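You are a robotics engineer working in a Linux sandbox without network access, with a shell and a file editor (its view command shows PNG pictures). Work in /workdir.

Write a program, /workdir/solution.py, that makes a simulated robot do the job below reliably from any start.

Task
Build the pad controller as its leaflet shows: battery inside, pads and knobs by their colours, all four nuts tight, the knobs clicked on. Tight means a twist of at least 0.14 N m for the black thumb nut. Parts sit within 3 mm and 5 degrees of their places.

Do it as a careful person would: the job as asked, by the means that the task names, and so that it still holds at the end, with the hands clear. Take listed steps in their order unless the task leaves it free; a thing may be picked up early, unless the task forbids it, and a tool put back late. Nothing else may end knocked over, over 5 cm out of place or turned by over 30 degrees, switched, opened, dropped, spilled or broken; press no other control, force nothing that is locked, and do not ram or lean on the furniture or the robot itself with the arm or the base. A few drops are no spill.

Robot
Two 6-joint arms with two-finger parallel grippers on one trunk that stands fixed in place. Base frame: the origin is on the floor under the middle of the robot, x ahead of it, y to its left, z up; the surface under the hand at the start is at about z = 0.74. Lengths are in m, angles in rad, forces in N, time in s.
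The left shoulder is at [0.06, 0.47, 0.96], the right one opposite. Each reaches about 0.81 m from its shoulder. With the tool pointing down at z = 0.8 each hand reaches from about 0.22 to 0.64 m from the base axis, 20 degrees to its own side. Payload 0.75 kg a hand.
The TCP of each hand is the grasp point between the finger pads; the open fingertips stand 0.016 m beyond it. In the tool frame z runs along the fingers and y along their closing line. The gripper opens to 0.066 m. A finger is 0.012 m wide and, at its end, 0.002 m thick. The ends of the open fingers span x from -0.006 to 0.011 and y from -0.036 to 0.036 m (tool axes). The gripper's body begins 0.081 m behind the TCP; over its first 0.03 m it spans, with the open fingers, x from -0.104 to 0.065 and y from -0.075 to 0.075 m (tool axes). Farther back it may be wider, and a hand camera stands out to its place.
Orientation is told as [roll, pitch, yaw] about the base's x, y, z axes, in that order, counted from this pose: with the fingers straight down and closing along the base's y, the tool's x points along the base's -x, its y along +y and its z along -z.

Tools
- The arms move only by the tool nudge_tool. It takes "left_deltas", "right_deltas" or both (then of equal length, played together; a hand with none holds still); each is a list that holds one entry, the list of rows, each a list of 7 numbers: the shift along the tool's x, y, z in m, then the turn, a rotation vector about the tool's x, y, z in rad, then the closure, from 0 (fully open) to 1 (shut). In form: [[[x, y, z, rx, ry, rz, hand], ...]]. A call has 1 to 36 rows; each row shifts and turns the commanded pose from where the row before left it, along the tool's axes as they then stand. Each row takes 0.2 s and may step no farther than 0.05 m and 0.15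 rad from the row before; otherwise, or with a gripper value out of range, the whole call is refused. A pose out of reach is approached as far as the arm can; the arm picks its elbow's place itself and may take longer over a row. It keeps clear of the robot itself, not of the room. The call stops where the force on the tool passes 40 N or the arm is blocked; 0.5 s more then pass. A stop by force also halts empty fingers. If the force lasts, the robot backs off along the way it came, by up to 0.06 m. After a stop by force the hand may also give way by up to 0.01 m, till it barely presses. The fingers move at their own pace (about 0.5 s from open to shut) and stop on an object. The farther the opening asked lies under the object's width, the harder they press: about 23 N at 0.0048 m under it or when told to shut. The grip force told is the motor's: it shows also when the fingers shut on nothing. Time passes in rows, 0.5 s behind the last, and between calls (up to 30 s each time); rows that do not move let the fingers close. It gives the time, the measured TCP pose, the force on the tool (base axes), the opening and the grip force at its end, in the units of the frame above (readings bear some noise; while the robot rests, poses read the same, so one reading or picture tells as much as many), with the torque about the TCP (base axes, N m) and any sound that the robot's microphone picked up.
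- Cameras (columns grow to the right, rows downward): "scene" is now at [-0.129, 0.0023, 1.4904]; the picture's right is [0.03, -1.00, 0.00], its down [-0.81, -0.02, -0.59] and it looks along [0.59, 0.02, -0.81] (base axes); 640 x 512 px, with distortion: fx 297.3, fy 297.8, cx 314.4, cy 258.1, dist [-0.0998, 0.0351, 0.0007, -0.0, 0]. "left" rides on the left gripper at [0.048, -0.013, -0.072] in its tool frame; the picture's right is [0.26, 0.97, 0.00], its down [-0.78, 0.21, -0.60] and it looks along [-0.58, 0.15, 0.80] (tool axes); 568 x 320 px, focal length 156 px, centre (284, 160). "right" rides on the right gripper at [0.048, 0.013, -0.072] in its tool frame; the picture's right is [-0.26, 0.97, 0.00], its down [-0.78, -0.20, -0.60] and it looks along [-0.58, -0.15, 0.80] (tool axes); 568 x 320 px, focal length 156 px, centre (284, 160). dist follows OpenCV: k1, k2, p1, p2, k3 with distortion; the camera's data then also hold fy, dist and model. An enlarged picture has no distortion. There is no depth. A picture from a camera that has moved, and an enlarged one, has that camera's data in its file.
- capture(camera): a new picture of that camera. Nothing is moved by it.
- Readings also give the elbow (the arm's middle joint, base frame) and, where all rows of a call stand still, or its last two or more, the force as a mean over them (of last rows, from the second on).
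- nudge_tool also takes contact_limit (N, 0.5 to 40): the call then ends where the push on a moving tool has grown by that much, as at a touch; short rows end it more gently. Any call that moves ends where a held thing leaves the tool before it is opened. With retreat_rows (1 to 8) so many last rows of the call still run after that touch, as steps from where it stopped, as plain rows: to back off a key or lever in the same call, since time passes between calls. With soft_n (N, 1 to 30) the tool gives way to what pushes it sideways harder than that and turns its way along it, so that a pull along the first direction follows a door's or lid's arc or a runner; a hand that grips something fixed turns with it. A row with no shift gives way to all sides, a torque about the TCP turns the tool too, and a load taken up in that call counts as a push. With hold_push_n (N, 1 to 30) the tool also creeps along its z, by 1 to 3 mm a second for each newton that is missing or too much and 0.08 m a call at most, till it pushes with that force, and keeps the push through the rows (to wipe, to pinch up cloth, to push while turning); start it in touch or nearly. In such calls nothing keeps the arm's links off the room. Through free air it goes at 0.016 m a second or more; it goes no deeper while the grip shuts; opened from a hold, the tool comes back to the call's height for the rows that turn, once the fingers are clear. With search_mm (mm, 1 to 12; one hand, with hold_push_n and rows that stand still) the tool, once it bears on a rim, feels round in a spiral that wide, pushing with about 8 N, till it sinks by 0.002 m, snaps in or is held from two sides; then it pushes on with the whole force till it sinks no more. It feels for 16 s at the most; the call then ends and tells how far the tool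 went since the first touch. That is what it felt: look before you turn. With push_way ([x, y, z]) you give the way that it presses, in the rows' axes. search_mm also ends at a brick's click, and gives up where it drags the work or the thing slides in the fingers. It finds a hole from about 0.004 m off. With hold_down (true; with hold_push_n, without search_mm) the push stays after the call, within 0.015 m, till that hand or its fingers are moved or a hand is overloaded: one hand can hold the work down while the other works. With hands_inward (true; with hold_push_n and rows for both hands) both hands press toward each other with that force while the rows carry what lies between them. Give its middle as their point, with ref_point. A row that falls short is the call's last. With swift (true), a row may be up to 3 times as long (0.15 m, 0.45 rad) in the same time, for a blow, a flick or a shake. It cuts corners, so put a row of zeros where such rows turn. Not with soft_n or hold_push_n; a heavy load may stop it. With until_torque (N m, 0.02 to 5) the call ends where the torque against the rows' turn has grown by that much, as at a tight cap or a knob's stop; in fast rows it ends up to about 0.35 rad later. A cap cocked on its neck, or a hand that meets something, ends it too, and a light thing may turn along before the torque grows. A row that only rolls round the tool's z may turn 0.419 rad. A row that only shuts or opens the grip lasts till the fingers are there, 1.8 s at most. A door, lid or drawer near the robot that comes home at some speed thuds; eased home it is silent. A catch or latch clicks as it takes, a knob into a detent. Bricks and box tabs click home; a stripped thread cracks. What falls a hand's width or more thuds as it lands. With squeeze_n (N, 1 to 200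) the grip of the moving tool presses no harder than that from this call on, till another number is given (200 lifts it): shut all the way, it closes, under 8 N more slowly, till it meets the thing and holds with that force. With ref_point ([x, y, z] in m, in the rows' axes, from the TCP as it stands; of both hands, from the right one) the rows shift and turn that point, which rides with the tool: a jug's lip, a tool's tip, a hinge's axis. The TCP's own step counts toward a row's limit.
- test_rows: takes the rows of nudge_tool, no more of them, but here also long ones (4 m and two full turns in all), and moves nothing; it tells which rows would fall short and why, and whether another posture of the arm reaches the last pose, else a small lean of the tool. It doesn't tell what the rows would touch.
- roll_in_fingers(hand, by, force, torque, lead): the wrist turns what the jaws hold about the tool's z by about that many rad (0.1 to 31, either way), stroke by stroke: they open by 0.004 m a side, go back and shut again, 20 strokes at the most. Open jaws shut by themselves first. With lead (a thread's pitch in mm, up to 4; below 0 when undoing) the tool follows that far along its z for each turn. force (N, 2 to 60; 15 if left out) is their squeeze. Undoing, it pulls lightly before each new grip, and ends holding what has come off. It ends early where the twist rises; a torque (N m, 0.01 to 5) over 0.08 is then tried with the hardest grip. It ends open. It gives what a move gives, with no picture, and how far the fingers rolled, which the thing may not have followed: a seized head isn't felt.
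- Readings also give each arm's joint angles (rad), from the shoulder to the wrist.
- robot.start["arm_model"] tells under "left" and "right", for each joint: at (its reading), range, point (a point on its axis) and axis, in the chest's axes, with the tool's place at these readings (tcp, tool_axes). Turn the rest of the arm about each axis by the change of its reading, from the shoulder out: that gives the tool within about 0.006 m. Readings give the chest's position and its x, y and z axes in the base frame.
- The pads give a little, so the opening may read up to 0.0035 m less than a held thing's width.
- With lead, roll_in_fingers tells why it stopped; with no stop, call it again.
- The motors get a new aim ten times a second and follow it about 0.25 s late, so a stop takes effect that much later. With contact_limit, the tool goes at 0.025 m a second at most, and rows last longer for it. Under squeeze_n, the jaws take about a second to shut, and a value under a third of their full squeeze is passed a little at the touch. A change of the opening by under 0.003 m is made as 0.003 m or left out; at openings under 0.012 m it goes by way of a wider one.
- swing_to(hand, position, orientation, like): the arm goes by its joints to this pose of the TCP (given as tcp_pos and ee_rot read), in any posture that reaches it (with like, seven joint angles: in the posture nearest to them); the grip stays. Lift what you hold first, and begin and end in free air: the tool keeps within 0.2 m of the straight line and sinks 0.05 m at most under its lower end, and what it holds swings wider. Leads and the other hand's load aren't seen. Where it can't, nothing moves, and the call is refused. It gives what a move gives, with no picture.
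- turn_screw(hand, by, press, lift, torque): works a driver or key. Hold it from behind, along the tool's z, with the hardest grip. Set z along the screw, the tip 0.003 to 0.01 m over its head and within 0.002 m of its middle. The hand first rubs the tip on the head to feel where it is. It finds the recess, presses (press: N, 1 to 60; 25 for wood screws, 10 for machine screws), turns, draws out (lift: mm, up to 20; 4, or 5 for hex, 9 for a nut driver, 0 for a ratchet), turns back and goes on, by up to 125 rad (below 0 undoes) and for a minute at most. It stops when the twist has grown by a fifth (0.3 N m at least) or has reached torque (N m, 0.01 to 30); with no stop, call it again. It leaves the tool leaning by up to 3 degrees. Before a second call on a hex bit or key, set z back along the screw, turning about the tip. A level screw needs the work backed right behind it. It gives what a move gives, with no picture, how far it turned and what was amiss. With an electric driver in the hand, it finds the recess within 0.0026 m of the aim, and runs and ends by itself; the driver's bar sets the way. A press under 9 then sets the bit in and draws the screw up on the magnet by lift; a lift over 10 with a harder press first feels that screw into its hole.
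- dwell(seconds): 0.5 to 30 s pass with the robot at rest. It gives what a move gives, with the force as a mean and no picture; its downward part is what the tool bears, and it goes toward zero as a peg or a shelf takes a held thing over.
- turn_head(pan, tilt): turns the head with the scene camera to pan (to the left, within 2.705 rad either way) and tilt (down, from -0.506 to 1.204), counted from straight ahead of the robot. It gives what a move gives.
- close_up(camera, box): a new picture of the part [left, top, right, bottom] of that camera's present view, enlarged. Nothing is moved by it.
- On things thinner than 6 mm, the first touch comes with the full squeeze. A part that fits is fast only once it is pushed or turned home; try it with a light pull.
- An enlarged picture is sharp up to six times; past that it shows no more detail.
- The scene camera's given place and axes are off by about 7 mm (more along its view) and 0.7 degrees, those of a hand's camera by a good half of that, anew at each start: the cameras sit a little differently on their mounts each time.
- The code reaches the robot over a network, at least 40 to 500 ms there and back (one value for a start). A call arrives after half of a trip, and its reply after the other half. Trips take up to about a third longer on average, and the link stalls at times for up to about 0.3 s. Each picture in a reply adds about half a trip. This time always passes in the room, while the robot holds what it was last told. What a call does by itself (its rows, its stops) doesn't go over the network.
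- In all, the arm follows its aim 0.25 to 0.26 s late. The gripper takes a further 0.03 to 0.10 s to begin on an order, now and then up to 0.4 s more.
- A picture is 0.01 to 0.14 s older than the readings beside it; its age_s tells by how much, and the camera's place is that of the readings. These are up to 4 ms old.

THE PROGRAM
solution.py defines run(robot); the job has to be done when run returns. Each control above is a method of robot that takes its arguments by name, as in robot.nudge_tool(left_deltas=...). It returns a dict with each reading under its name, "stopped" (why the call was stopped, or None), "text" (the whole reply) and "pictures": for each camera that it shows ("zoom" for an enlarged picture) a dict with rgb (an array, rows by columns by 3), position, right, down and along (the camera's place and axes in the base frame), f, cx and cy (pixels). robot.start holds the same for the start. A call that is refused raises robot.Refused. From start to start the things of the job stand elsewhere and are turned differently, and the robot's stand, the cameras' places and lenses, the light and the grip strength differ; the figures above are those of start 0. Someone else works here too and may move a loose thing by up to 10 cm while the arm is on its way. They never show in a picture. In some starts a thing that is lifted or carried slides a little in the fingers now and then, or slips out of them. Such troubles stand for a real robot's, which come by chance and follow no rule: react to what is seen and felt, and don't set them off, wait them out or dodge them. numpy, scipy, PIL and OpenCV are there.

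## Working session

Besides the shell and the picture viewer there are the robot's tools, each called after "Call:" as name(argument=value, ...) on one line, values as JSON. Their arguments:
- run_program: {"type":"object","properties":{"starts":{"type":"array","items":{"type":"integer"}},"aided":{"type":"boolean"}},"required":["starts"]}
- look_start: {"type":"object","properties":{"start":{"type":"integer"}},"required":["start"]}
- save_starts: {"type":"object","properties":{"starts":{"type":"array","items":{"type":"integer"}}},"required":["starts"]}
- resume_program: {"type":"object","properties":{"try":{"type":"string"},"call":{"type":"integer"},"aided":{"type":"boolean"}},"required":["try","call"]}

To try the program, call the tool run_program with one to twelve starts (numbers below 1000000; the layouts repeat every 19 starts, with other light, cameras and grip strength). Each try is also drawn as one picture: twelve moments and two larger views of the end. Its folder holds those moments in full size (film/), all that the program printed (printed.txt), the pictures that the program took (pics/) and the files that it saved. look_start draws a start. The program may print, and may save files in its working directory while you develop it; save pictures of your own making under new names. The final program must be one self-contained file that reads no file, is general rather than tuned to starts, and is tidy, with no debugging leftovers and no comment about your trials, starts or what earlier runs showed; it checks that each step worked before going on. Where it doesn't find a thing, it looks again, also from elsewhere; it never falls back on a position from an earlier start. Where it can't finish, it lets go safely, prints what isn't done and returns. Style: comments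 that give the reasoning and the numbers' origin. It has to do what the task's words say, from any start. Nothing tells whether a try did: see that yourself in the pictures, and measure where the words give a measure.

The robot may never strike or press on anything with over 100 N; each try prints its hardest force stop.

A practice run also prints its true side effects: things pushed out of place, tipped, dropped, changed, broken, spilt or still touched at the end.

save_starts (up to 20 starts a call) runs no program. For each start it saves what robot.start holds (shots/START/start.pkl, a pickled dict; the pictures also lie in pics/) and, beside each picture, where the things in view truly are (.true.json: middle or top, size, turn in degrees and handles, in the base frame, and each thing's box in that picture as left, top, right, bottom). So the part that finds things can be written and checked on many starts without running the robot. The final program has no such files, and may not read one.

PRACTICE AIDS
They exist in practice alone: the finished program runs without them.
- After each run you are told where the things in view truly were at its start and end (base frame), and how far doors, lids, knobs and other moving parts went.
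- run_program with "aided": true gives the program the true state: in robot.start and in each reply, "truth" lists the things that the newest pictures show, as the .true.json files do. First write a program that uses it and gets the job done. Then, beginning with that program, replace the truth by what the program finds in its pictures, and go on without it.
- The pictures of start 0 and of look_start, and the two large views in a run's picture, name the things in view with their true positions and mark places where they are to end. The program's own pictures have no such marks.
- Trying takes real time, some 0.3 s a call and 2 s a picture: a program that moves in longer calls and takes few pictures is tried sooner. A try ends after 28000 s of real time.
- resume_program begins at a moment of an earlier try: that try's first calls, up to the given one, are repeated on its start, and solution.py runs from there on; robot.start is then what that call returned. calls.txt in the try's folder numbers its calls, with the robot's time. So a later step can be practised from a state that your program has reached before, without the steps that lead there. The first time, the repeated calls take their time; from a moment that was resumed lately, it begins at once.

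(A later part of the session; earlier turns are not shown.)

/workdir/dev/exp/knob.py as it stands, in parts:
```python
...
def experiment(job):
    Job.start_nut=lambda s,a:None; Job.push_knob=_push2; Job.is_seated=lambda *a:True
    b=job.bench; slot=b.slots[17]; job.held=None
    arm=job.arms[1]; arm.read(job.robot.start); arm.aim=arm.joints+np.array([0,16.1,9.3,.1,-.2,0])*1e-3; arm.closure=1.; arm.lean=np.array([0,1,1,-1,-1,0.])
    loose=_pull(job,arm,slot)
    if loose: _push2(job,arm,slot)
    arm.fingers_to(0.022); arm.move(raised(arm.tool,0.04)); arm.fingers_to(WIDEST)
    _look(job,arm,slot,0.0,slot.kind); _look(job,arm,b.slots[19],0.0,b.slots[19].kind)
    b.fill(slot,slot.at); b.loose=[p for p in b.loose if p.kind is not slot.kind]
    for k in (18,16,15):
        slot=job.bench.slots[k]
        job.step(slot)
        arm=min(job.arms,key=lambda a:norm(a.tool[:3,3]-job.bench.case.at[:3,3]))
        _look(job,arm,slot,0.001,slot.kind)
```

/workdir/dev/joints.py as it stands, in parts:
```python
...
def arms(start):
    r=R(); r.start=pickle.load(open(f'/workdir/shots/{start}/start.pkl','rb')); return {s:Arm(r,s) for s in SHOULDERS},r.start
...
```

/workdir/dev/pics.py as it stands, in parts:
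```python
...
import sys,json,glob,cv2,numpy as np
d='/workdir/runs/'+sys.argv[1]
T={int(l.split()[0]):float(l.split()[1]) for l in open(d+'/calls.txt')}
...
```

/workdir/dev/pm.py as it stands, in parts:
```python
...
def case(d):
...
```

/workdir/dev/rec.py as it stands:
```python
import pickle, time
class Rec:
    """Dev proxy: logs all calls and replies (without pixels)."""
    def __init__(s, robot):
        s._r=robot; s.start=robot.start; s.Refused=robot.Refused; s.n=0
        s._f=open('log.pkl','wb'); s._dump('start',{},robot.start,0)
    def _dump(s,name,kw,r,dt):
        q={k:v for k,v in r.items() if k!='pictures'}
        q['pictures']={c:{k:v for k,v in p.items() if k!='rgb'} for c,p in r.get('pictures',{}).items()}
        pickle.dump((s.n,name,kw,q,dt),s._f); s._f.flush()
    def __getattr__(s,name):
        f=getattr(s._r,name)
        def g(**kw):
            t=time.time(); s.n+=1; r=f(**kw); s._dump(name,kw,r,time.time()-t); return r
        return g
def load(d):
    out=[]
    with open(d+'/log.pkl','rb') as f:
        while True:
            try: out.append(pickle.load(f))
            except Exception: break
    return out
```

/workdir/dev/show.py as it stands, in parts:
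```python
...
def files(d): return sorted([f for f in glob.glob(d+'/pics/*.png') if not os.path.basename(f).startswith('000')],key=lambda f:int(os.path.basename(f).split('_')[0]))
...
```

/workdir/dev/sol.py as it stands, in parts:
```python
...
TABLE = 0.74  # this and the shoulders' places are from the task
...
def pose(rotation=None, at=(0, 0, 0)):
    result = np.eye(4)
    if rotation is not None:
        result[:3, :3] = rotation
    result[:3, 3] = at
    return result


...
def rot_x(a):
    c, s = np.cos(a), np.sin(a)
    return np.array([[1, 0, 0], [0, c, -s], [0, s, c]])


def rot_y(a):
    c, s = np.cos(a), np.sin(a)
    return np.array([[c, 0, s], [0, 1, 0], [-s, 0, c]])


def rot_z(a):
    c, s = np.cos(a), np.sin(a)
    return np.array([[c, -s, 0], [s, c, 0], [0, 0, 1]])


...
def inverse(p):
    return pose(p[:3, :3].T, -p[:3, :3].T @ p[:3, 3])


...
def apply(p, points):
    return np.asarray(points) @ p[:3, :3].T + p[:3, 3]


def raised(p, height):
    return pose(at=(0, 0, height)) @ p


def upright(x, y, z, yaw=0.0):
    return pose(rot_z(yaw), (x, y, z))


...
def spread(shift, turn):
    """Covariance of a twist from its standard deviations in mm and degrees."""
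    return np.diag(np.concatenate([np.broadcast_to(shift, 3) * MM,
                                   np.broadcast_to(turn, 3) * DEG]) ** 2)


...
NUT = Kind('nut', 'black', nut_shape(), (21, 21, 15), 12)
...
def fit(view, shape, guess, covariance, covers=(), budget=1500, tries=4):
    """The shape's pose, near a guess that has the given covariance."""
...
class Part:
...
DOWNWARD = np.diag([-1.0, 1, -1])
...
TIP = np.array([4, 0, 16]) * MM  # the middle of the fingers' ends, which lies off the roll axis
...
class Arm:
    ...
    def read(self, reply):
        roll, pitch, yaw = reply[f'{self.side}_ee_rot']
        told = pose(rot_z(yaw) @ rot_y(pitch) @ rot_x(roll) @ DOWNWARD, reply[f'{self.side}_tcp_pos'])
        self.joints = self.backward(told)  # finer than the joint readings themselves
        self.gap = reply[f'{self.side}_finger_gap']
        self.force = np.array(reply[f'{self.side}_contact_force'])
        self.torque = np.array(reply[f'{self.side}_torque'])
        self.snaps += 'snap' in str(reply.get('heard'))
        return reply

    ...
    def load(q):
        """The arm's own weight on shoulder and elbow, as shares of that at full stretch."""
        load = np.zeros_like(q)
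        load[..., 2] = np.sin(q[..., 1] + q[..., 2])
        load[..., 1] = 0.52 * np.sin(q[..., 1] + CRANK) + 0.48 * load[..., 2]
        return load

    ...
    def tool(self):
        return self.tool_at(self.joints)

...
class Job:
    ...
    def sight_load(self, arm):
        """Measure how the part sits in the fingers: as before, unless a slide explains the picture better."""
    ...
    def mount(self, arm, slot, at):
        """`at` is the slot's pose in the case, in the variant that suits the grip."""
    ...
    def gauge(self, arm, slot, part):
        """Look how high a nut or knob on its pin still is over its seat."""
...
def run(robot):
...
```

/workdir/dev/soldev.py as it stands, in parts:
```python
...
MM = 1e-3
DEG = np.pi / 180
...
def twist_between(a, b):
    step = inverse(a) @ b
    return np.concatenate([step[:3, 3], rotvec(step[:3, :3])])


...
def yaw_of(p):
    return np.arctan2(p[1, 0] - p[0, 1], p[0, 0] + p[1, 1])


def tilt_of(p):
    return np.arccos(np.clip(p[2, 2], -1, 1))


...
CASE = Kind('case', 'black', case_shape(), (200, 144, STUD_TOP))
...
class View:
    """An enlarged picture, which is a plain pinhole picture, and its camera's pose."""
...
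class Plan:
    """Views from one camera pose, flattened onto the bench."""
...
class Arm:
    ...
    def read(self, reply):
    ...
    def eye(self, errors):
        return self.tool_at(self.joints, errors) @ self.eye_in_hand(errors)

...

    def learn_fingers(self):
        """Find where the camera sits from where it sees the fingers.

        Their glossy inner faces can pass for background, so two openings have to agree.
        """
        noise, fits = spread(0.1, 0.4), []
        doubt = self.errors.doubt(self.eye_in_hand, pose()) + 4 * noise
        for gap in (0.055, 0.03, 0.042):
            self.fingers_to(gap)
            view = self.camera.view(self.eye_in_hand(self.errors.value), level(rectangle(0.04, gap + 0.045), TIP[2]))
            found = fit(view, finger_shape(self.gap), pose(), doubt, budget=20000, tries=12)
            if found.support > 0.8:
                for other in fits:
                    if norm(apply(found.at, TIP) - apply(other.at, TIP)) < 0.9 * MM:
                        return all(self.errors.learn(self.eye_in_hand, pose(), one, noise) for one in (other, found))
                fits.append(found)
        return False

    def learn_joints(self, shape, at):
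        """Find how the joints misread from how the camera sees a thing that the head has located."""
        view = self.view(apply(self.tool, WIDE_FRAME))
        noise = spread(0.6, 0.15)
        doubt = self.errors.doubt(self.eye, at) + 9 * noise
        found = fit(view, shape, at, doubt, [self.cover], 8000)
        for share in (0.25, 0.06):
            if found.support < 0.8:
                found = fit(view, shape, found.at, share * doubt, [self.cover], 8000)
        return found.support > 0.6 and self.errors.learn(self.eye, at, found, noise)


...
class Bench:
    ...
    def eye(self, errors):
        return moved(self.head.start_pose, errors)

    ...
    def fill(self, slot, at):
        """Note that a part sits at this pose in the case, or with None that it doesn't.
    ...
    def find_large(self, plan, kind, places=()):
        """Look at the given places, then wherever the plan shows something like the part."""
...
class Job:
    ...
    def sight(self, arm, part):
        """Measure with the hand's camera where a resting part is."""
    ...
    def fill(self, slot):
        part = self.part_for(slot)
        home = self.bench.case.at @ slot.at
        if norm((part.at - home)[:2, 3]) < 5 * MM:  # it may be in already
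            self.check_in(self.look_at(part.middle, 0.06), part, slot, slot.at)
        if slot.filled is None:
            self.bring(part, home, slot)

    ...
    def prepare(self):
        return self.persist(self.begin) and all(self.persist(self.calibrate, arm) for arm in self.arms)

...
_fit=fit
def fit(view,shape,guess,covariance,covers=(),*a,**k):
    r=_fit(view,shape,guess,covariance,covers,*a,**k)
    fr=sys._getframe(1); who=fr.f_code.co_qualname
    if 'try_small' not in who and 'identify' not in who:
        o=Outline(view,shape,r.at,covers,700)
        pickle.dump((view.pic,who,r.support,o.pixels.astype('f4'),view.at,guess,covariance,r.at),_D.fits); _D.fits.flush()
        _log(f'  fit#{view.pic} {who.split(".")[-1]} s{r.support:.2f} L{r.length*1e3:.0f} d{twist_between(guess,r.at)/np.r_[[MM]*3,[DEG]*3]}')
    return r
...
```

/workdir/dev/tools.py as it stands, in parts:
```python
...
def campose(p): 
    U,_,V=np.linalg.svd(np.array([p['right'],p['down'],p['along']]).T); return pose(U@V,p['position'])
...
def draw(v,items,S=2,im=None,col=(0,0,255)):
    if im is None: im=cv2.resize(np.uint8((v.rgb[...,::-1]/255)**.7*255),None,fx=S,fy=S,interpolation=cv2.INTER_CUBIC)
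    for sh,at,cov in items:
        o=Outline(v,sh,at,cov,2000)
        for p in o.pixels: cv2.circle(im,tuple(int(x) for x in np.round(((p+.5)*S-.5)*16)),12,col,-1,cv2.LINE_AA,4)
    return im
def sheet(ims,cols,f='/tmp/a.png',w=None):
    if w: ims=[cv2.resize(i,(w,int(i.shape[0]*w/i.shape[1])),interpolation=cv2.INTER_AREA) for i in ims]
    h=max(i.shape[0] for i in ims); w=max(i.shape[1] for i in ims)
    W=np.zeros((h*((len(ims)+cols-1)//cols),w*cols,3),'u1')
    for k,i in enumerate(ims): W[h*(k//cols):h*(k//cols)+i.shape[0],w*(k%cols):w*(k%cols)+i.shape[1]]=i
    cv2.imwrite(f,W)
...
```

```bash
cd /workdir && cat dev/src/10_geometry.py dev/src/20_shapes.py
```

```text
import collections
import contextlib
import functools
import itertools

import cv2
import numpy as np

MM = 1e-3
DEG = np.pi / 180
UP = np.array([0.0, 0.0, 1.0])
TABLE = 0.74  # this and the shoulders' places are from the task
SHOULDERS = dict(left=np.array([0.06, 0.47, 0.96]), right=np.array([0.06, -0.47, 0.96]))


# ---------------------------------------------------------------------------------------------
# Poses. A pose is a 4 x 4 matrix; a twist is (shift, rotation vector) in the pose's own axes.
# ---------------------------------------------------------------------------------------------

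def pose(rotation=None, at=(0, 0, 0)):
    result = np.eye(4)
    if rotation is not None:
        result[:3, :3] = rotation
    result[:3, 3] = at
    return result


def rot(vector):
    return cv2.Rodrigues(np.array(vector, float))[0]


def rot_x(a):
    c, s = np.cos(a), np.sin(a)
    return np.array([[1, 0, 0], [0, c, -s], [0, s, c]])


def rot_y(a):
    c, s = np.cos(a), np.sin(a)
    return np.array([[c, 0, s], [0, 1, 0], [-s, 0, c]])


def rot_z(a):
    c, s = np.cos(a), np.sin(a)
    return np.array([[c, -s, 0], [s, c, 0], [0, 0, 1]])


def rotvec(r):
    axis = np.array([r[2, 1] - r[1, 2], r[0, 2] - r[2, 0], r[1, 0] - r[0, 1]]) / 2
    sine, cosine = norm(axis), (np.trace(r) - 1) / 2
    if sine < 1e-6:
        return axis if cosine > 0 else cv2.Rodrigues(np.array(r))[0].ravel()
    return axis * np.arctan2(sine, cosine) / sine


def inverse(p):
    return pose(p[:3, :3].T, -p[:3, :3].T @ p[:3, 3])


def moved(p, twist):
    return p @ pose(rot(twist[3:6]), twist[:3])


def twist_between(a, b):
    step = inverse(a) @ b
    return np.concatenate([step[:3, 3], rotvec(step[:3, :3])])


def adjoint(p):
    """Carries a twist from the axes of p to the axes that p is given in."""
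    result = np.zeros((6, 6))
    result[:3, :3] = result[3:, 3:] = p[:3, :3]
    result[:3, 3:] = cross(p[:3, 3], p[:3, :3].T).T
    return result


def apply(p, points):
    return np.asarray(points) @ p[:3, :3].T + p[:3, 3]


def raised(p, height):
    return pose(at=(0, 0, height)) @ p


def upright(x, y, z, yaw=0.0):
    return pose(rot_z(yaw), (x, y, z))


def yaw_of(p):
    return np.arctan2(p[1, 0] - p[0, 1], p[0, 0] + p[1, 1])


def tilt_of(p):
    return np.arccos(np.clip(p[2, 2], -1, 1))


def wrap(angle, period=2 * np.pi):
    return (angle + period / 2) % period - period / 2


def norm(v):
    v = np.asarray(v)
    return np.sqrt((v * v).sum(-1))


def unit(v):
    return v / (norm(v)[..., None] + 1e-12)


def dot(a, b):
    return np.einsum('...i,...i->...', a, b)


def cross(a, b):
    i, j = [1, 2, 0], [2, 0, 1]
    return a[..., i] * b[..., j] - a[..., j] * b[..., i]


def spread(shift, turn):
    """Covariance of a twist from its standard deviations in mm and degrees."""
    return np.diag(np.concatenate([np.broadcast_to(shift, 3) * MM,
                                   np.broadcast_to(turn, 3) * DEG]) ** 2)


# ---------------------------------------------------------------------------------------------
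# Shapes: convex solids that hide things, and sample points on the edges that a camera can see.
# ---------------------------------------------------------------------------------------------

# Typical pixel values in the scene camera. Only hue and the sign of a contrast are relied on.
COLOURS = dict(red=(160, 52, 48), yellow=(185, 148, 35), green=(45, 120, 62), blue=(42, 78, 155),
               navy=(45, 54, 118), gold=(175, 135, 50), orange=(185, 95, 42), purple=(95, 58, 135),
               resist=(35, 90, 50), white=(190, 192, 195), black=(24, 25, 28), grey=(80, 84, 90),
               steel=(85, 86, 88))
TONE_AXES = np.array([[1 / 3, 1 / 3, 1 / 3], [0.707, -0.707, 0], [0.408, 0.408, -0.816]], np.float32)
SHARP, SMOOTH, PRINTED = 0, 1, 2  # a smooth edge (a cylinder's side) shows only as a silhouette


def tone(rgb):
    """Log brightness and two log colour ratios: exposure and shade change only the first."""
    return np.log(np.asarray(rgb, np.float32) + 10) @ TONE_AXES.T


def rectangle(width, depth, x=0.0, y=0.0):
    return np.array([[-1, -1], [1, -1], [1, 1], [-1, 1]]) * [width / 2, depth / 2] + [x, y]


def circle(diameter, x=0.0, y=0.0):
    angles = np.linspace(0, 2 * np.pi, 48 if diameter > 10 else 24, endpoint=False)
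    return np.stack([np.cos(angles), np.sin(angles)], 1) * diameter / 2 + [x, y]


def level(outline, z):
    return np.column_stack([outline, np.full(len(outline), float(z))])


def framed(points, margin):
    return (np.asarray(points)[:, None] + level(rectangle(2 * margin, 2 * margin), 0)).reshape(-1, 3)


class Shape:
    """Built in mm from anticlockwise outlines; kept in m."""

    def __init__(self, spacing=2.0):
        self.spacing = spacing
        self.edges = np.zeros((0, 21))
        self.solids = []
        self.planes = np.zeros((0, 10, 4))
        self.balls = np.zeros((0, 4))

    def edge(self, a, b, face, other_face, colour, kind=SHARP, beyond='grey', rounding=0.0, crease=0.5):
        """`crease` is the weight the edge has while both of its faces are in view."""
        count = max(1, int(round(norm(b - a) / self.spacing)))
        points = a + (np.arange(count)[:, None] + 0.5) / count * (b - a)
        rest = np.concatenate([unit(b - a), face, other_face, tone(COLOURS[colour]),
                               tone(COLOURS[beyond]), [kind, rounding * MM, crease]])
        self.edges = np.vstack([self.edges, np.hstack([points * MM, np.tile(rest, (count, 1))])])

    def prism(self, outline, z0, z1, colour=None, top=None, rounding=0.0, show='top side foot',
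              solid=True, **style):
        """A prism, or with `top` a frustum. Without a colour it only hides what lies behind it."""
        low, high = level(outline, z0), level(outline if top is None else top, z1)
        sides = unit(cross(np.roll(low, -1, 0) - low, high - low))
        if solid:
            few = np.arange(8) * len(low) // 8
            planes = np.vstack([np.column_stack([sides, dot(sides, low) * MM])[few],
                                [0, 0, 1, z1 * MM], [0, 0, -1, -z0 * MM]])
            planes[:, 3] -= rounding * MM
            corners = np.vstack([low, high]) * MM
            middle = corners.mean(0)
            self.solids.append(corners)
            self.planes = np.concatenate([self.planes, planes[None]])
            self.balls = np.vstack([self.balls, [*middle, norm(corners - middle).max()]])
        if colour is None:
            return self
        # A rounded solid is a smaller sharp one, grown again when it is projected.
        before = np.roll(sides, 1, 0)
        inset = rounding * (sides + before) / (1 + dot(sides, before))[:, None]
        low, high = low - inset + rounding * UP, high - inset - rounding * UP
        style['rounding'] = rounding
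        for i in range(len(low)):
            j = (i + 1) % len(low)
            if 'top' in show:
                self.edge(high[i], high[j], UP, sides[i], colour, **style)
            if 'foot' in show:
                self.edge(low[i], low[j], -UP, sides[i], colour, **style)
            if 'side' in show:
                self.edge(low[i], high[i], before[i], sides[i], colour,
                          SMOOTH if len(low) > 8 else SHARP, **style)
        return self

    def brink(self, outline, z, face, colour, hole=False, **style):
        """The edge where a level face ends at an upright wall, without any solid."""
        ring = level(outline[::-1] if hole else outline, z)
        for a, b in zip(ring, np.roll(ring, -1, 0)):
            self.edge(a, b, face, unit(cross(b - a, UP)), colour, **style)
        return self

    def hole(self, outline, z0, z1, colour):
        return self.brink(outline, z1, UP, colour, hole=True).brink(outline, z0, -UP, colour, hole=True)

    def printed(self, ring, face, colour, ground):
        for a, b in zip(ring, np.roll(ring, -1, 0)):
            self.edge(a, b, face, unit(cross(b - a, face)), colour, PRINTED, ground)
        return self

    def hides(self, points, eye, margin=0.0):
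        """Which points (in the shape's axes) the solids, grown by `margin`, hide from the eye."""
        rays = eye - points
        way = unit(rays)
        to_ball = eye - self.balls[:, :3]
        miss = dot(to_ball, to_ball) - (way @ to_ball.T) ** 2
        i, j = np.nonzero(miss < (self.balls[:, 3] + 2 * abs(margin)) ** 2)
        normals = self.planes[j, :, :3]
        room = self.planes[j, :, 3] + margin - dot(normals, points[i, None])
        rate = dot(normals, rays[i, None]) + 1e-15
        when = room / rate
        enter = np.where(rate < 0, when, 0).max(1, initial=0)
        leave = np.where(rate > 0, when, 1).min(1, initial=1)
        hidden = np.zeros(len(points), bool)
        hidden[i[enter < leave]] = True
        return hidden

    def add(self, other, at, with_edges=True):
        """Take in another shape that has the pose `at` in this one's axes."""
        edges, planes, balls = other.edges.copy(), other.planes.copy(), other.balls.copy()
        edges[:, :12] = (edges[:, :12].reshape(-1, 3) @ at[:3, :3].T).reshape(-1, 12)
        edges[:, :3] += at[:3, 3]
        planes[..., :3] = planes[..., :3] @ at[:3, :3].T
        planes[..., 3] += planes[..., :3] @ at[:3, 3]
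        balls[:, :3] = apply(at, balls[:, :3])
        if with_edges:
            self.edges = np.vstack([self.edges, edges])
        self.planes, self.balls = np.concatenate([self.planes, planes]), np.vstack([self.balls, balls])
        self.solids += [apply(at, corners) for corners in other.solids]
        return self
```

```bash
cd /workdir && sed -n 90,140p dev/tail.py | cut -c1-200; ls runs/033_start111/state_*| tr '\n' ' '; cat dev/tools.py | head -30
```

```text
        if isinstance(o,type) and globals().get(o.__name__) is o: return 'c:'+o.__name__
class _U(pickle.Unpickler):
    def persistent_load(s,i): return _D.robot if i=='robot' else _KINDS[i[2:]] if i[0]=='k' else _KINDS[i[2:]].shape if i[0]=='s' else globals()[i[2:]]
def _restore(path):
    job=Job.__new__(Job); job.__dict__.update(_U(open(path,'rb')).load())
    old=job.bench.slots; job.bench.slots=leaflet()
    for a,b in zip(old,job.bench.slots):
        b.__dict__.update({k:v for k,v in a.__dict__.items() if k in('filled','done')})
        if b.filled is not None: b.filled=b.at; b.done=b.done or not b.kind.round
    for arm in job.arms: arm.__dict__.setdefault('snaps',0); arm.__dict__.setdefault('command',arm.command_for(arm.aim))
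    for p in job.bench.parts: p.__dict__.setdefault('origin',p.at)
    job.bench.__dict__.setdefault('last_seen',{})
    s=job.bench.slots[0]; d=s.done; job.bench.fill(s,s.filled); s.done=d; return job
class _Stop(Exception): pass
_step=Job.step
def _saving_step(self):
    k=self.bench.slots.index(self.bench.to_do[0]) if self.bench.to_do else 20; _log('STEP',k,self.bench.to_do and _s(self.bench.to_do[0]))
    with open(f'state_{_D.n:04d}_slot{k}.pkl','wb') as f: _P(f).dump(self.__dict__)
    if k>=STOP_AT: raise _Stop()
    return _step(self)
Job.step=_saving_step
_run=run
def run(robot):
    _D.txt=open('trace.txt','w'); _D.fits=open('fits.pkl','wb'); _D.keys=set(robot.start); _D.robot=robot=_Rec(robot); t=time.time()
    try:
        if RESUME:
            _D.n=int(os.path.basename(RESUME).split('_')[1]); job=_restore(RESUME)
            (globals().get('experiment') or Job.build)(job)
        else: _run(robot)
    except _Stop: pass
    except Exception: _log(traceback.format_exc()); print(traceback.format_exc()[-700:])
    print(f'calls {_D.n} pics {_D.pic} real {time.time()-t:.0f} cpu {time.process_time():.0f}')
runs/033_start111/state_0060_slot0.pkl runs/033_start111/state_0293_slot1.pkl runs/033_start111/state_0337_slot2.pkl runs/033_start111/state_0362_slot3.pkl runs/033_start111/state_0389_slot4.pkl runs/033_start111/state_0418_slot5.pkl runs/033_start111/state_0447_slot6.pkl runs/033_start111/state_0473_slot7.pkl runs/033_start111/state_0505_slot8.pkl runs/033_start111/state_0531_slot9.pkl runs/033_start111/state_0563_slot10.pkl runs/033_start111/state_0605_slot11.pkl runs/033_start111/state_0738_slot12.pkl runs/033_start111/state_0891_slot13.pkl runs/033_start111/state_1035_slot14.pkl runs/033_start111/state_1171_slot15.pkl runs/033_start111/state_1214_slot16.pkl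 runs/033_start111/state_1258_slot17.pkl runs/033_start111/state_1304_slot18.pkl runs/033_start111/state_1365_slot19.pkl import sys,glob,json,os
os.environ['OPENBLAS_NUM_THREADS']='1'
sys.path.insert(0,'/workdir/dev')
from sol import *
from rec import load
np.set_printoptions(precision=2,suppress=True,linewidth=200)
def campose(p): 
    U,_,V=np.linalg.svd(np.array([p['right'],p['down'],p['along']]).T); return pose(U@V,p['position'])
def pics(d):
    """list of (call no, name, kw, reply, picture dict with file)"""
    L=load(d); fs=sorted([f for f in glob.glob(d+'/pics/*.png') if not os.path.basename(f).startswith('000')],key=lambda f:int(os.path.basename(f).split('_')[0]))
    out=[]; last=L[0][3]
    for n,name,kw,r,dt in L[1:]:
        if 'left_joint angles' in r: last=r
        if name in('capture','close_up'):
            p=dict(list(r['pictures'].values())[0]); p['file']=fs[len(out)]; out.append((n,name,kw,{**last,**r},p))
    return out
def view(p,at=None): return View({**p,'rgb':cv2.imread(p['file'])[...,::-1]},np.eye(4) if at is None else at)
def draw(v,items,S=2,im=None,col=(0,0,255)):
    if im is None: im=cv2.resize(np.uint8((v.rgb[...,::-1]/255)**.7*255),None,fx=S,fy=S,interpolation=cv2.INTER_CUBIC)
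    for sh,at,cov in items:
        o=Outline(v,sh,at,cov,2000)
        for p in o.pixels: cv2.circle(im,tuple(int(x) for x in np.round(((p+.5)*S-.5)*16)),12,col,-1,cv2.LINE_AA,4)
    return im
def sheet(ims,cols,f='/tmp/a.png',w=None):
    if w: ims=[cv2.resize(i,(w,int(i.shape[0]*w/i.shape[1])),interpolation=cv2.INTER_AREA) for i in ims]
    h=max(i.shape[0] for i in ims); w=max(i.shape[1] for i in ims)
    W=np.zeros((h*((len(ims)+cols-1)//cols),w*cols,3),'u1')
    for k,i in enumerate(ims): W[h*(k//cols):h*(k//cols)+i.shape[0],w*(k%cols):w*(k%cols)+i.shape[1]]=i
    cv2.imwrite(f,W)
```

```bash
cd /workdir && cat > dev/replay.py <<'EOF'
"""A stand-in robot that hands out the pictures of an untraced run, with readings taken from their camera data."""
from tools import *
import sol,pickle
class Fake:
    class Refused(Exception): pass
    def __init__(s,run):
        s.d='/workdir/runs/'+run; s.k=0; s.gap=dict(left=.066,right=.066)
        s.files=sorted([f for f in glob.glob(s.d+'/pics/*.png') if '/000_' not in f],key=s.no)
        s.start=pickle.load(open(f"/workdir/shots/{run.split('start')[1]}/start.pkl",'rb')); s.now=dict(s.start)
        s.mount={a:inverse(s.told(a))@campose(s.start['pictures'][a]) for a in s.gap}
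    no=staticmethod(lambda f:int(os.path.basename(f).split('_')[0]))
    def told(s,a):
        r,p,y=s.now[a+'_ee_rot']; return pose(rot_z(y)@rot_y(p)@rot_x(r)@DOWNWARD,s.now[a+'_tcp_pos'])
    def pic(s,k): f=s.files[k]; return {**json.load(open(f[:-3]+'json')),'rgb':cv2.imread(f)[...,::-1]}
    def seek(s,n): s.k=[s.no(f) for f in s.files].index(n)
    def turn_head(s,**k): pass
    def capture(s,camera): s.k+=1; return {'pictures':{camera:s.pic(s.k-1)}}
    def close_up(s,**k): s.k+=1; return {'pictures':{'zoom':s.pic(s.k-1)}}
    def reading(s,a):
        p=s.pic(s.k)
        if p['position'][2]<1.3:
            T=campose(p)@inverse(s.mount[a]); R=T[:3,:3]@DOWNWARD
            s.now[a+'_ee_rot']=[np.arctan2(R[2,1],R[2,2]),-np.arcsin(R[2,0]),np.arctan2(R[1,0],R[0,0])]; s.now[a+'_tcp_pos']=T[:3,3]
        s.now[a+'_finger_gap']=s.gap[a]; s.now['stopped']=None; return dict(s.now)
    def nudge_tool(s,**k):
        (a,rows),=k.items(); a=a.split('_')[0]; s.gap[a]=.066*(1-rows[0][-1][6]); return s.reading(a)
EOF
python dev/pics.py 032_start111 list 0 140
```

```text
6@7 H | 7@8 H | 8@8 H | 9@9 H | 10@10 H | 11@10 H | 12@11 H | 13@14 H | 17@16 310,455,331 | 19@19 310,455,331 | 22@20 315,495,332 | 25@28 315,495,332 | 27@33 486,339,234 | 30@42 542,249,185 | 32@46 530,346,195 | 36@53 550,390,190 | 39@56 521,326,201 | 42@58 530,288,204 | 45@60 308,-459,335 | 47@67 308,-459,335 | 51@76 332,-428,335 | 53@82 332,-428,335 | 57@91 536,-263,224 | 59@96 593,-337,182 | 62@107 556,-277,185 | 65@110 487,-273,152 | 67@112 560,-196,181 | 70@116 591,-285,187 | 73@119 551,-293,201 | 76@121 347,43,132 | 82@132 346,45,114 | 85@135 335,-115,109
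```

Call:
save_starts(starts=[111,102])

```text
shots/111: start.pkl, pics/000_scene.true.json, pics/000_right.true.json, pics/000_left.true.json
shots/102: start.pkl, pics/000_scene.true.json, pics/000_right.true.json, pics/000_left.true.json
```

```bash
cd /workdir/dev && cat > /tmp/r1.py <<'EOF'
import sys; sys.path.insert(0,'/workdir/dev')
from replay import *
np.set_printoptions(precision=1)
R=Fake('032_start111'); F=[]; _fit=sol.fit
def tf(v,sh,g,c,cov=(),*a,**k):
    r=_fit(v,sh,g,c,cov,*a,**k); who=sys._getframe(1).f_code.co_name
    if who in('learn_fingers','learn_joints','sight'):
        F.append((v,sh,r.at,cov)); print(R.no(R.files[R.k-1]),who,f's{r.support:.2f} L{r.length*1e3:.0f}',twist_between(g,r.at)/np.r_[[MM]*3,[DEG]*3])
    return r
sol.fit=tf
job=Job(R); print(job.prepare())
for a in job.arms: print(a.side,a.errors.value/np.r_[[DEG]*8,[MM]*3,[DEG]*3,[MM]*3,[DEG]*3])
b=job.bench; b.loose=[]
for s in b.slots[:12]: b.fill(s,s.at)
def P(T): return (T[:3,3]*1e3-[0,0,740]).round(1),round(yaw_of(T)/DEG,1),round(tilt_of(T)/DEG,1)
import soldev
b.case.at=b.find_large(Plan([View(R.pic([R.no(f) for f in R.files].index(n)),b.eye(b.errors.value)) for n in (742,743,744)]) if not R.seek(745) else 0,CASE).at; print('head',P(b.case.at))
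F.clear()
for n in (780,797,800,810,891,920,937,954,1162,1180,1308,1311,1321):
    arm=job.arms[n>900]; R.seek(n); R.gap[arm.side]=.02 if n in(780,920,937,954,1162,1180) else .066 if n in (797,800,1308,1311) else .038; arm.read(R.reading(arm.side))
    job.sight(arm,b.case); print('    ',P(b.case.at),'stud',P(b.case.at@b.slots[12].at)[0])
sheet([draw(v,[(sh,at,cov)]) for v,sh,at,cov in (F[5],F[7])],1,w=1100)
EOF
python /tmp/r1.py 2>&1 | tail -60
```

```text
17 learn_fingers s0.93 L198 [-3.6 -1.6  1.2 -0.6 -0.5 -0.1]
19 learn_fingers s0.97 L206 [-3.6 -1.7  1.2 -0.8 -0.6 -0.3]
22 learn_fingers s0.97 L199 [-0.  -0.1  0.  -0.5 -0.3 -0.2]
25 learn_fingers s0.99 L207 [-0.1 -0.   0.1 -0.5 -0.3 -0.3]
27 learn_joints s0.87 L2657 [-6.8 -0.4 -1.9 -1.6 -0.6  2.2]
30 learn_joints s0.91 L2652 [-2.7 -0.3  0.4 -1.1  0.8 -0.3]
32 learn_joints s0.87 L2419 [-1.3 -0.6  0.7  0.4 -0.1  0.1]
36 learn_joints s0.94 L2544 [ 0.2 -0.5  0.1 -0.2 -0.3  0.1]
39 learn_joints s0.90 L2706 [ 0.1 -0.1  0.3  0.   0.1 -0. ]
42 learn_joints s0.88 L2498 [-0.5 -0.3  0.1  0.1  0.1 -0.1]
45 learn_fingers s0.91 L199 [-0.5  1.2  0.8  0.4 -0.1  0.1]
47 learn_fingers s0.94 L210 [-0.6  1.2  1.   0.5 -0.2  0.2]
51 learn_fingers s0.96 L198 [-0.  -0.   0.   0.2 -0.1  0. ]
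53 learn_fingers s0.94 L210 [-0.1  0.   0.1  0.3 -0.2  0.2]
57 learn_joints s1.00 L1951 [14.3 -3.6 -1.2 -0.8 -1.8  2.1]
59 learn_joints s1.00 L1799 [ 0.3  0.7 -0.3  0.  -0.2 -0. ]
62 learn_joints s1.00 L1928 [ 0.3  1.1 -0.  -0.  -0.6 -0.3]
65 learn_joints s0.89 L1968 [ 0.6 -1.6 -0.5 -0.  -0.   0. ]
67 learn_joints s1.00 L1858 [-1.  -0.8 -0.8  0.2 -0.   0.1]
70 learn_joints s0.97 L1898 [-1.5 -0.1  0.3  0.2 -0.2 -0.1]
73 learn_joints s1.00 L2004 [ 0.1 -0.7  0.4  0.2  0.1 -0.1]
True
left [-1.   0.1 -0.1  2.8  0.5 -4.3 -0.  -0.2 -4.7  8.2  0.  -0.   0.   0.   3.1 -1.3 -2.8  0.3 -0.3 -0. ]
right [ 0.7  0.1 -0.1  0.9 -1.3  2.6 -0.1  0.   1.3 -1.7  0.9  0.1  0.1  0.  -1.5  0.2 -0.8 -0.1  0.2  0.1]
head (array([362.8,   8.1,   0.8]), np.float64(179.9), np.float64(0.1))
780 sight s0.94 L578 [ 1.8 -0.9 -0.6 -0.   0.3 -0.1]
     (array([360.9,   8.9,  -0.4]), np.float64(179.9), np.float64(0.2)) stud [274.6 -48.9  38.2]
797 sight s0.93 L659 [ 0.2 -0.4 -0.4  0.   0.3  0.3]
     (array([360.5,   9.3,  -0.2]), np.float64(-179.9), np.float64(0.2)) stud [274.6 -48.9  38.5]
800 sight s0.88 L1261 [-1.  -0.2 -0.8 -0.4  0.2  0. ]
     (array([361.5,   9.4,  -0.8]), np.float64(-179.8), np.float64(0.4)) stud [275.6 -49.1  37.4]
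810 sight s0.89 L779 [-0.1  0.3 -0.9 -0.1  0.4  0. ]
     (array([361.6,   9.1,  -0.8]), np.float64(-179.8), np.float64(0.3)) stud [275.6 -49.3  37.5]
891 sight s0.90 L454 [ 0.2 -1.7 -0.2 -0.   0.3  0.9]
     (array([361.2,  10.8,  -0.2]), np.float64(-178.9), np.float64(0.2)) stud [276.3 -48.9  38.5]
920 sight s0.80 L589 [-0.2  3.1 -1.   0.4  0.4 -0.2]
     (array([361.4,   7.7,  -1.2]), np.float64(-179.1), np.float64(0.4)) stud [276.1 -51.4  37.7]
937 sight s0.80 L540 [-0.1 -0.1 -1.1  0.4  0.4  0. ]
     (array([361.4,   7.8,  -1.3]), np.float64(-179.1), np.float64(0.4)) stud [276.2 -51.4  37.5]
954 sight s0.80 L546 [-0.3  0.3 -1.2  0.4  0.4 -0. ]
     (array([361.6,   7.5,  -1.4]), np.float64(-179.1), np.float64(0.4)) stud [276.3 -51.6  37.4]
1162 sight s0.80 L605 [-0.  -0.4 -1.   0.4  0.4 -0.1]
     (array([361.6,   8. ,  -1.2]), np.float64(-179.2), np.float64(0.5)) stud [276.2 -51.   37.7]
1180 sight s0.76 L531 [-0.3  0.1 -1.2  0.5  0.4  0. ]
     (array([361.8,   7.9,  -1.4]), np.float64(-179.2), np.float64(0.4)) stud [276.4 -51.1  37.5]
1308 sight s0.79 L686 [ 0.3  0.2 -1.2  0.4  0.3  0. ]
     (array([361.4,   7.7,  -1.3]), np.float64(-179.2), np.float64(0.4)) stud [276.1 -51.3  37.7]
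1311 sight s0.80 L631 [ 0.1 -0.2 -0.9  0.4  0.4 -0. ]
     (array([361.3,   7.9,  -1.1]), np.float64(-179.2), np.float64(0.5)) stud [275.9 -51.   37.7]
1321 sight s0.72 L471 [ 0.2 -0.  -1.2  0.5  0.5  0.1]
     (array([361. ,   7.9,  -1.3]), np.float64(-179.2), np.float64(0.4)) stud [275.6 -51.   37.5]
```

View /tmp/a.png

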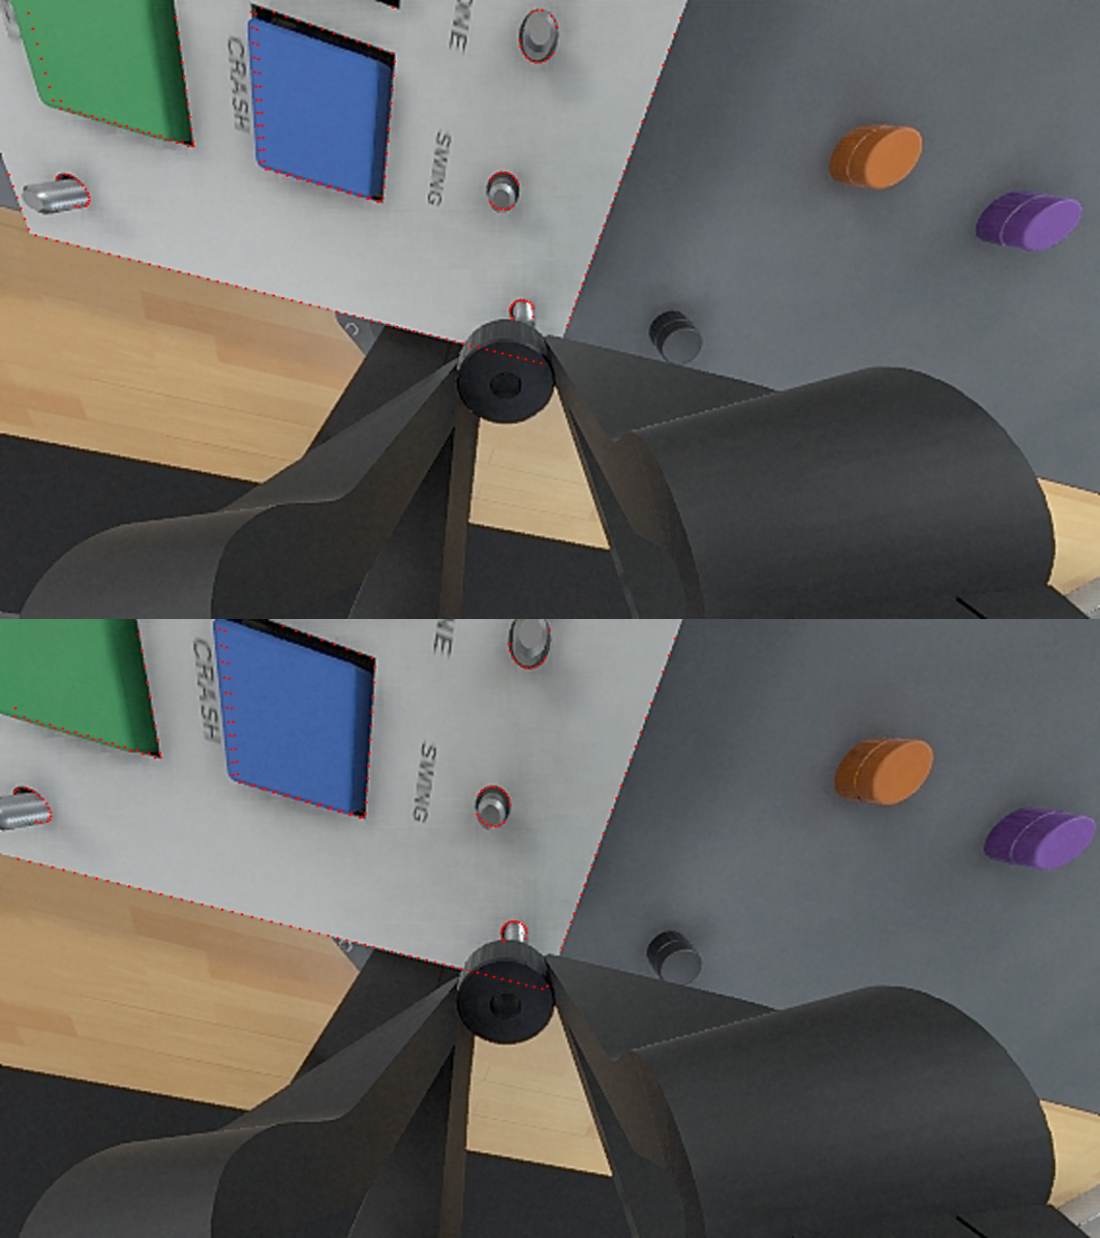

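```bash
cd /workdir/dev && python - <<'EOF'
s=open('/tmp/r1.py').read()
s=s[:s.index('F.clear()')].replace("in('learn_fingers','learn_joints','sight')","in('sight_load','is_seated','gauge','<module>')")+'''
arm=job.arms[1]
def at(n,gap): R.seek(n); R.gap['right']=gap; arm.read(R.reading('right'))
for n,gap in ((920,.02),(937,.02),(1162,.02),(1293,.02),(1303,.02),(1308,.066),(1311,.066),(1321,.038)):
    at(n,gap)
    if n!=1303: job.sight(arm,b.case)
    home=b.case.at@b.slots[12].at
    v=View(R.pic(R.k),arm.eye(arm.errors.value))
    g=raised(home,.007) if gap>.03 else upright(*(apply(arm.tool,TIP)-[0,0,.005]))
    r=sol.fit(v,NUT.shape,g,spread(3,[3,3,0]),[arm.cover],12000,10)
    print('    tip-home',(apply(arm.tool,TIP)-home[:3,3])*1e3,'nut-home',(r.at-home)[:3,3]*1e3,'nut tilt',r.at[:2,2]/DEG,'tool tilt',-arm.tool[:2,2]/DEG,'q',arm.joints)
    F[-1]+=(home,)
sheet([draw(x[0],[x[1:4]]) for x in F],4,w=400)
'''
open('/tmp/r2.py','w').write(s)
EOF
python /tmp/r2.py 2>&1 | tail -17
```

```text
head (array([362.8,   8.1,   0.8]), np.float64(179.9), np.float64(0.1))
920 <module> s0.84 L87 [ 1.4  0.5  0.8 -0.1 -3.4 -0. ]
    tip-home [-2.9  3.6 30.7] nut-home [-1.5  4.  26.5] nut tilt [-3.4  0.1] tool tilt [-0.5 -0.2] q [ 1.1  0.6  1.5 -0.   1.  -2.6]
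937 <module> s0.82 L87 [ 1.3  0.3  1.  -1.6 -2.7 -0. ]
    tip-home [-3.8  0.4 25.1] nut-home [-2.5  0.7 21.1] nut tilt [-2.7  1.6] tool tilt [-0.2  0.8] q [ 1.1  0.6  1.5 -0.   1.  -2.6]
1162 <module> s0.81 L91 [-0.2 -0.2  3.   0.7 -2.8  0. ]
    tip-home [-2.4  4.9 28.5] nut-home [-2.5  4.7 26.4] nut tilt [-2.8 -0.7] tool tilt [-0.7 -0.5] q [ 1.1  0.6  1.5 -0.   1.  -2.6]
1293 <module> s0.85 L93 [-0.8 -0.5  4.9 -0.8 -1.  -0. ]
    tip-home [-0.7  1.2 24.1] nut-home [-1.5  0.6 24. ] nut tilt [-1.   0.8] tool tilt [0.3 0.4] q [ 1.1  0.6  1.5 -0.   1.  -2.6]
1294 <module> s0.86 L93 [-0.8 -0.7  4.7 -0.5 -1.6 -0. ]
    tip-home [ 1.2 -0.2  6.8] nut-home [ 0.4 -0.8  6.5] nut tilt [-1.6  0.5] tool tilt [0.1 0.1] q [ 1.1  0.6  1.6 -0.   1.  -2.6]
1308 <module> s0.86 L98 [-0.6  0.1  0.4 -0.1  0.1  0. ]
    tip-home [ 2.2 -0.7 47.4] nut-home [ 0.6 -0.1  7.4] nut tilt [-0.3  0.2] tool tilt [-0.2  0.2] q [ 1.1  0.5  1.5 -0.   1.1 -2.6]
1311 <module> s0.91 L105 [-0.6  0.2  0.6  0.5 -0.3 -0. ]
    tip-home [ 2.2  0.5 48.8] nut-home [ 0.6 -0.2  7.6] nut tilt [0.  0.9] tool tilt [-0.2  0.1] q [ 1.1  0.5  1.5 -0.   1.1 -2.8]
1321 <module> s0.93 L107 [-0.7 -0.1 -1.4 -1.2  1.3  0. ]
    tip-home [2.7 4.3 8.8] nut-home [0.7 0.1 5.6] nut tilt [-1.5 -0.9] tool tilt [-0.1 -0.5] q [ 1.1  0.6  1.5 -0.   1.  -2.8]
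```

View /tmp/a.png

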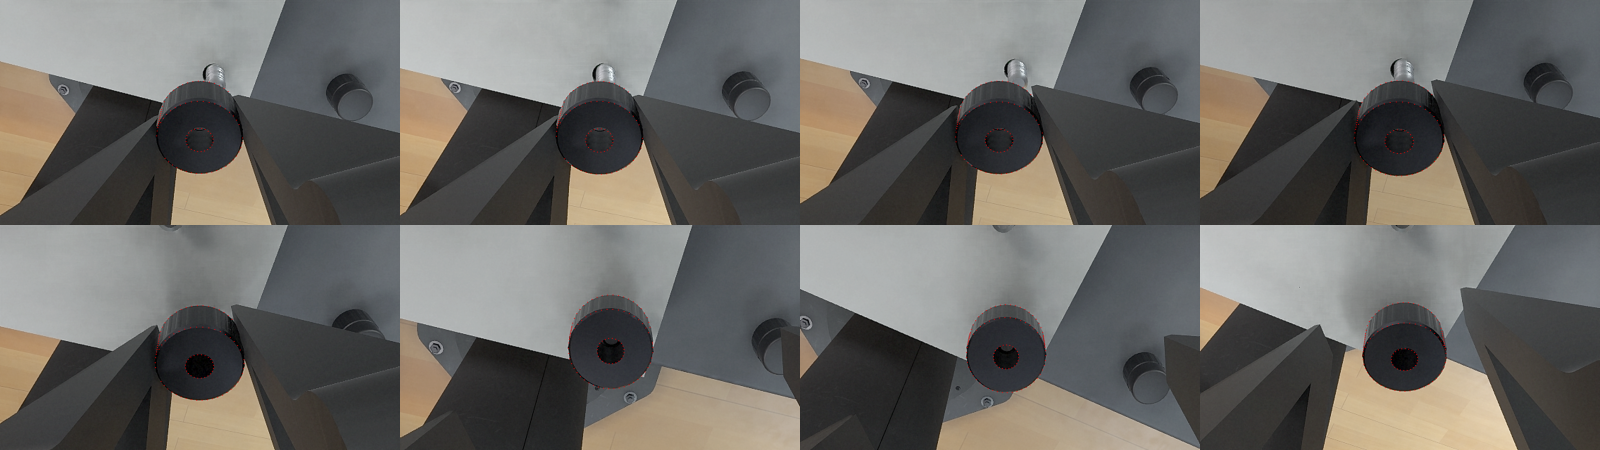

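```bash
cd /workdir/dev && python - <<'EOF'
s=open('/tmp/r1.py').read()
s=s[:s.index('F.clear()')].replace("in('learn_fingers','learn_joints','sight')","in('sight_load','is_seated','gauge','sight')")+'''
arm=job.arms[1]; slot=b.slots[12]
def at(n,gap): R.seek(n); R.gap['right']=gap; arm.read(R.reading('right'))
at(910,.041); p=apply(arm.tool,TIP); nut=Part(NUT,upright(p[0],p[1],TABLE)); job.sight(arm,nut); print(P(nut.at))
at(918,.02); job.load=nut; job.held=inverse(arm.tool)@upright(*(apply(arm.tool,TIP)-[0,0,.005])); job.sight_load(arm)
for n in (920,937,954,975,992):
    at(n,.02); job.sight(arm,b.case); job.sight_load(arm); home=b.case.at@slot.at
    print('    stud',P(home)[0],'nut-home',(nut.at-home)[:3,3]*1e3,'tip in nut',(apply(arm.tool,TIP)-nut.at[:3,3])*1e3,nut.at[:2,2]/DEG)
at(1125,.02); job.sight_load(arm); print(P(nut.at)); job.load=None
at(1134,.066); nut.at=upright(*nut.at[:2,3],TABLE)
try: job.sight(arm,nut)
except Trouble as t: print(t)
nut.at=raised(home,.007)
for n,g in((1311,.066),(1321,.038)): at(n,g); print(job.gauge(arm,slot,nut))
sheet([draw(x[0],[x[1:4]]) for x in F[:4]+F[-6:-4]],3,w=530)
'''
open('/tmp/r3.py','w').write(s)
EOF
python /tmp/r3.py 2>&1 | tail -28
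```

```text
938 sight_load s0.83 L87 [ 0.2 -0.7  0.7 -2.4 -0.4 -3.7]
    stud [276.2 -51.4  37.6] nut-home [-3.2  0.9 20.4] tip in nut [-0.6 -0.4  4.7] [-0.7  0.6]
954 sight s0.83 L510 [-0.3  0.3 -1.3  0.4  0.4 -0. ]
955 sight_load s0.75 L88 [ 0.1 -0.3  0.7 -0.7 -0.  -0. ]
955 sight_load s0.77 L87 [ 0.1 -0.6  1.  -1.9  0.3 -0.2]
955 sight_load s0.78 L87 [ 0.1 -0.6  1.  -2.1  0.5 -1.4]
    stud [276.3 -51.6  37.4] nut-home [-2.9  1.6 20.1] tip in nut [-0.5 -0.4  4.6] [-0.6  0.2]
975 sight s0.82 L509 [-0.  -0.2 -1.3  0.4  0.4  0. ]
976 sight_load s0.72 L88 [ 0.1 -0.3  0.9 -0.7  0.5 -0. ]
976 sight_load s0.70 L79 [ 0.1 -0.5  1.3 -1.2  1.   0. ]
976 sight_load s0.72 L80 [ 0.1 -0.6  1.3 -1.6  0.9  0.5]
    stud [276.3 -51.3  37.4] nut-home [-2.9  1.2 20.5] tip in nut [-0.3 -0.3  4.4] [-0.5  0.4]
992 sight s0.84 L499 [-0.1  0.1 -1.2  0.5  0.5  0. ]
993 sight_load s0.75 L88 [ 0.2 -0.4  0.8 -0.7  0.2 -0. ]
993 sight_load s0.71 L88 [ 0.2 -0.6  1.1 -1.4  0.8  0. ]
993 sight_load s0.75 L88 [ 0.2 -0.7  1.1 -1.5  0.8  0.4]
    stud [276.3 -51.4  37.5] nut-home [-3.6  0.1 20.6] tip in nut [-0.3 -0.4  4.2] [-0.6  0.4]
1125 sight_load s0.84 L88 [-0.1 -0.2  1.1 -0.3  0.5 -0. ]
1125 sight_load s0.86 L89 [ 0.1 -0.4  1.5 -0.4  0.7  0. ]
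1125 sight_load s0.85 L82 [-0.1 -0.2  2.   2.   3.2  0.6]
(array([ 489.9, -199.7,   12.8]), np.float64(0.4), np.float64(0.5))
1134 sight s0.95 L105 [-1.9 -0.5  1.7  0.2  0.1  0. ]
1311 sight s0.80 L631 [ 0.2 -0.2 -0.9  0.4  0.4 -0.1]
1312 gauge s0.92 L105 [-0.6  0.1  0.9  0.5 -0.3  0. ]
0.007225497180608276
1321 sight s0.72 L471 [ 0.2 -0.  -1.2  0.5  0.5  0.1]
1322 gauge s0.93 L107 [-0.6 -0.1 -1.9 -1.   0.9  0. ]
0.0054803807242437275
```

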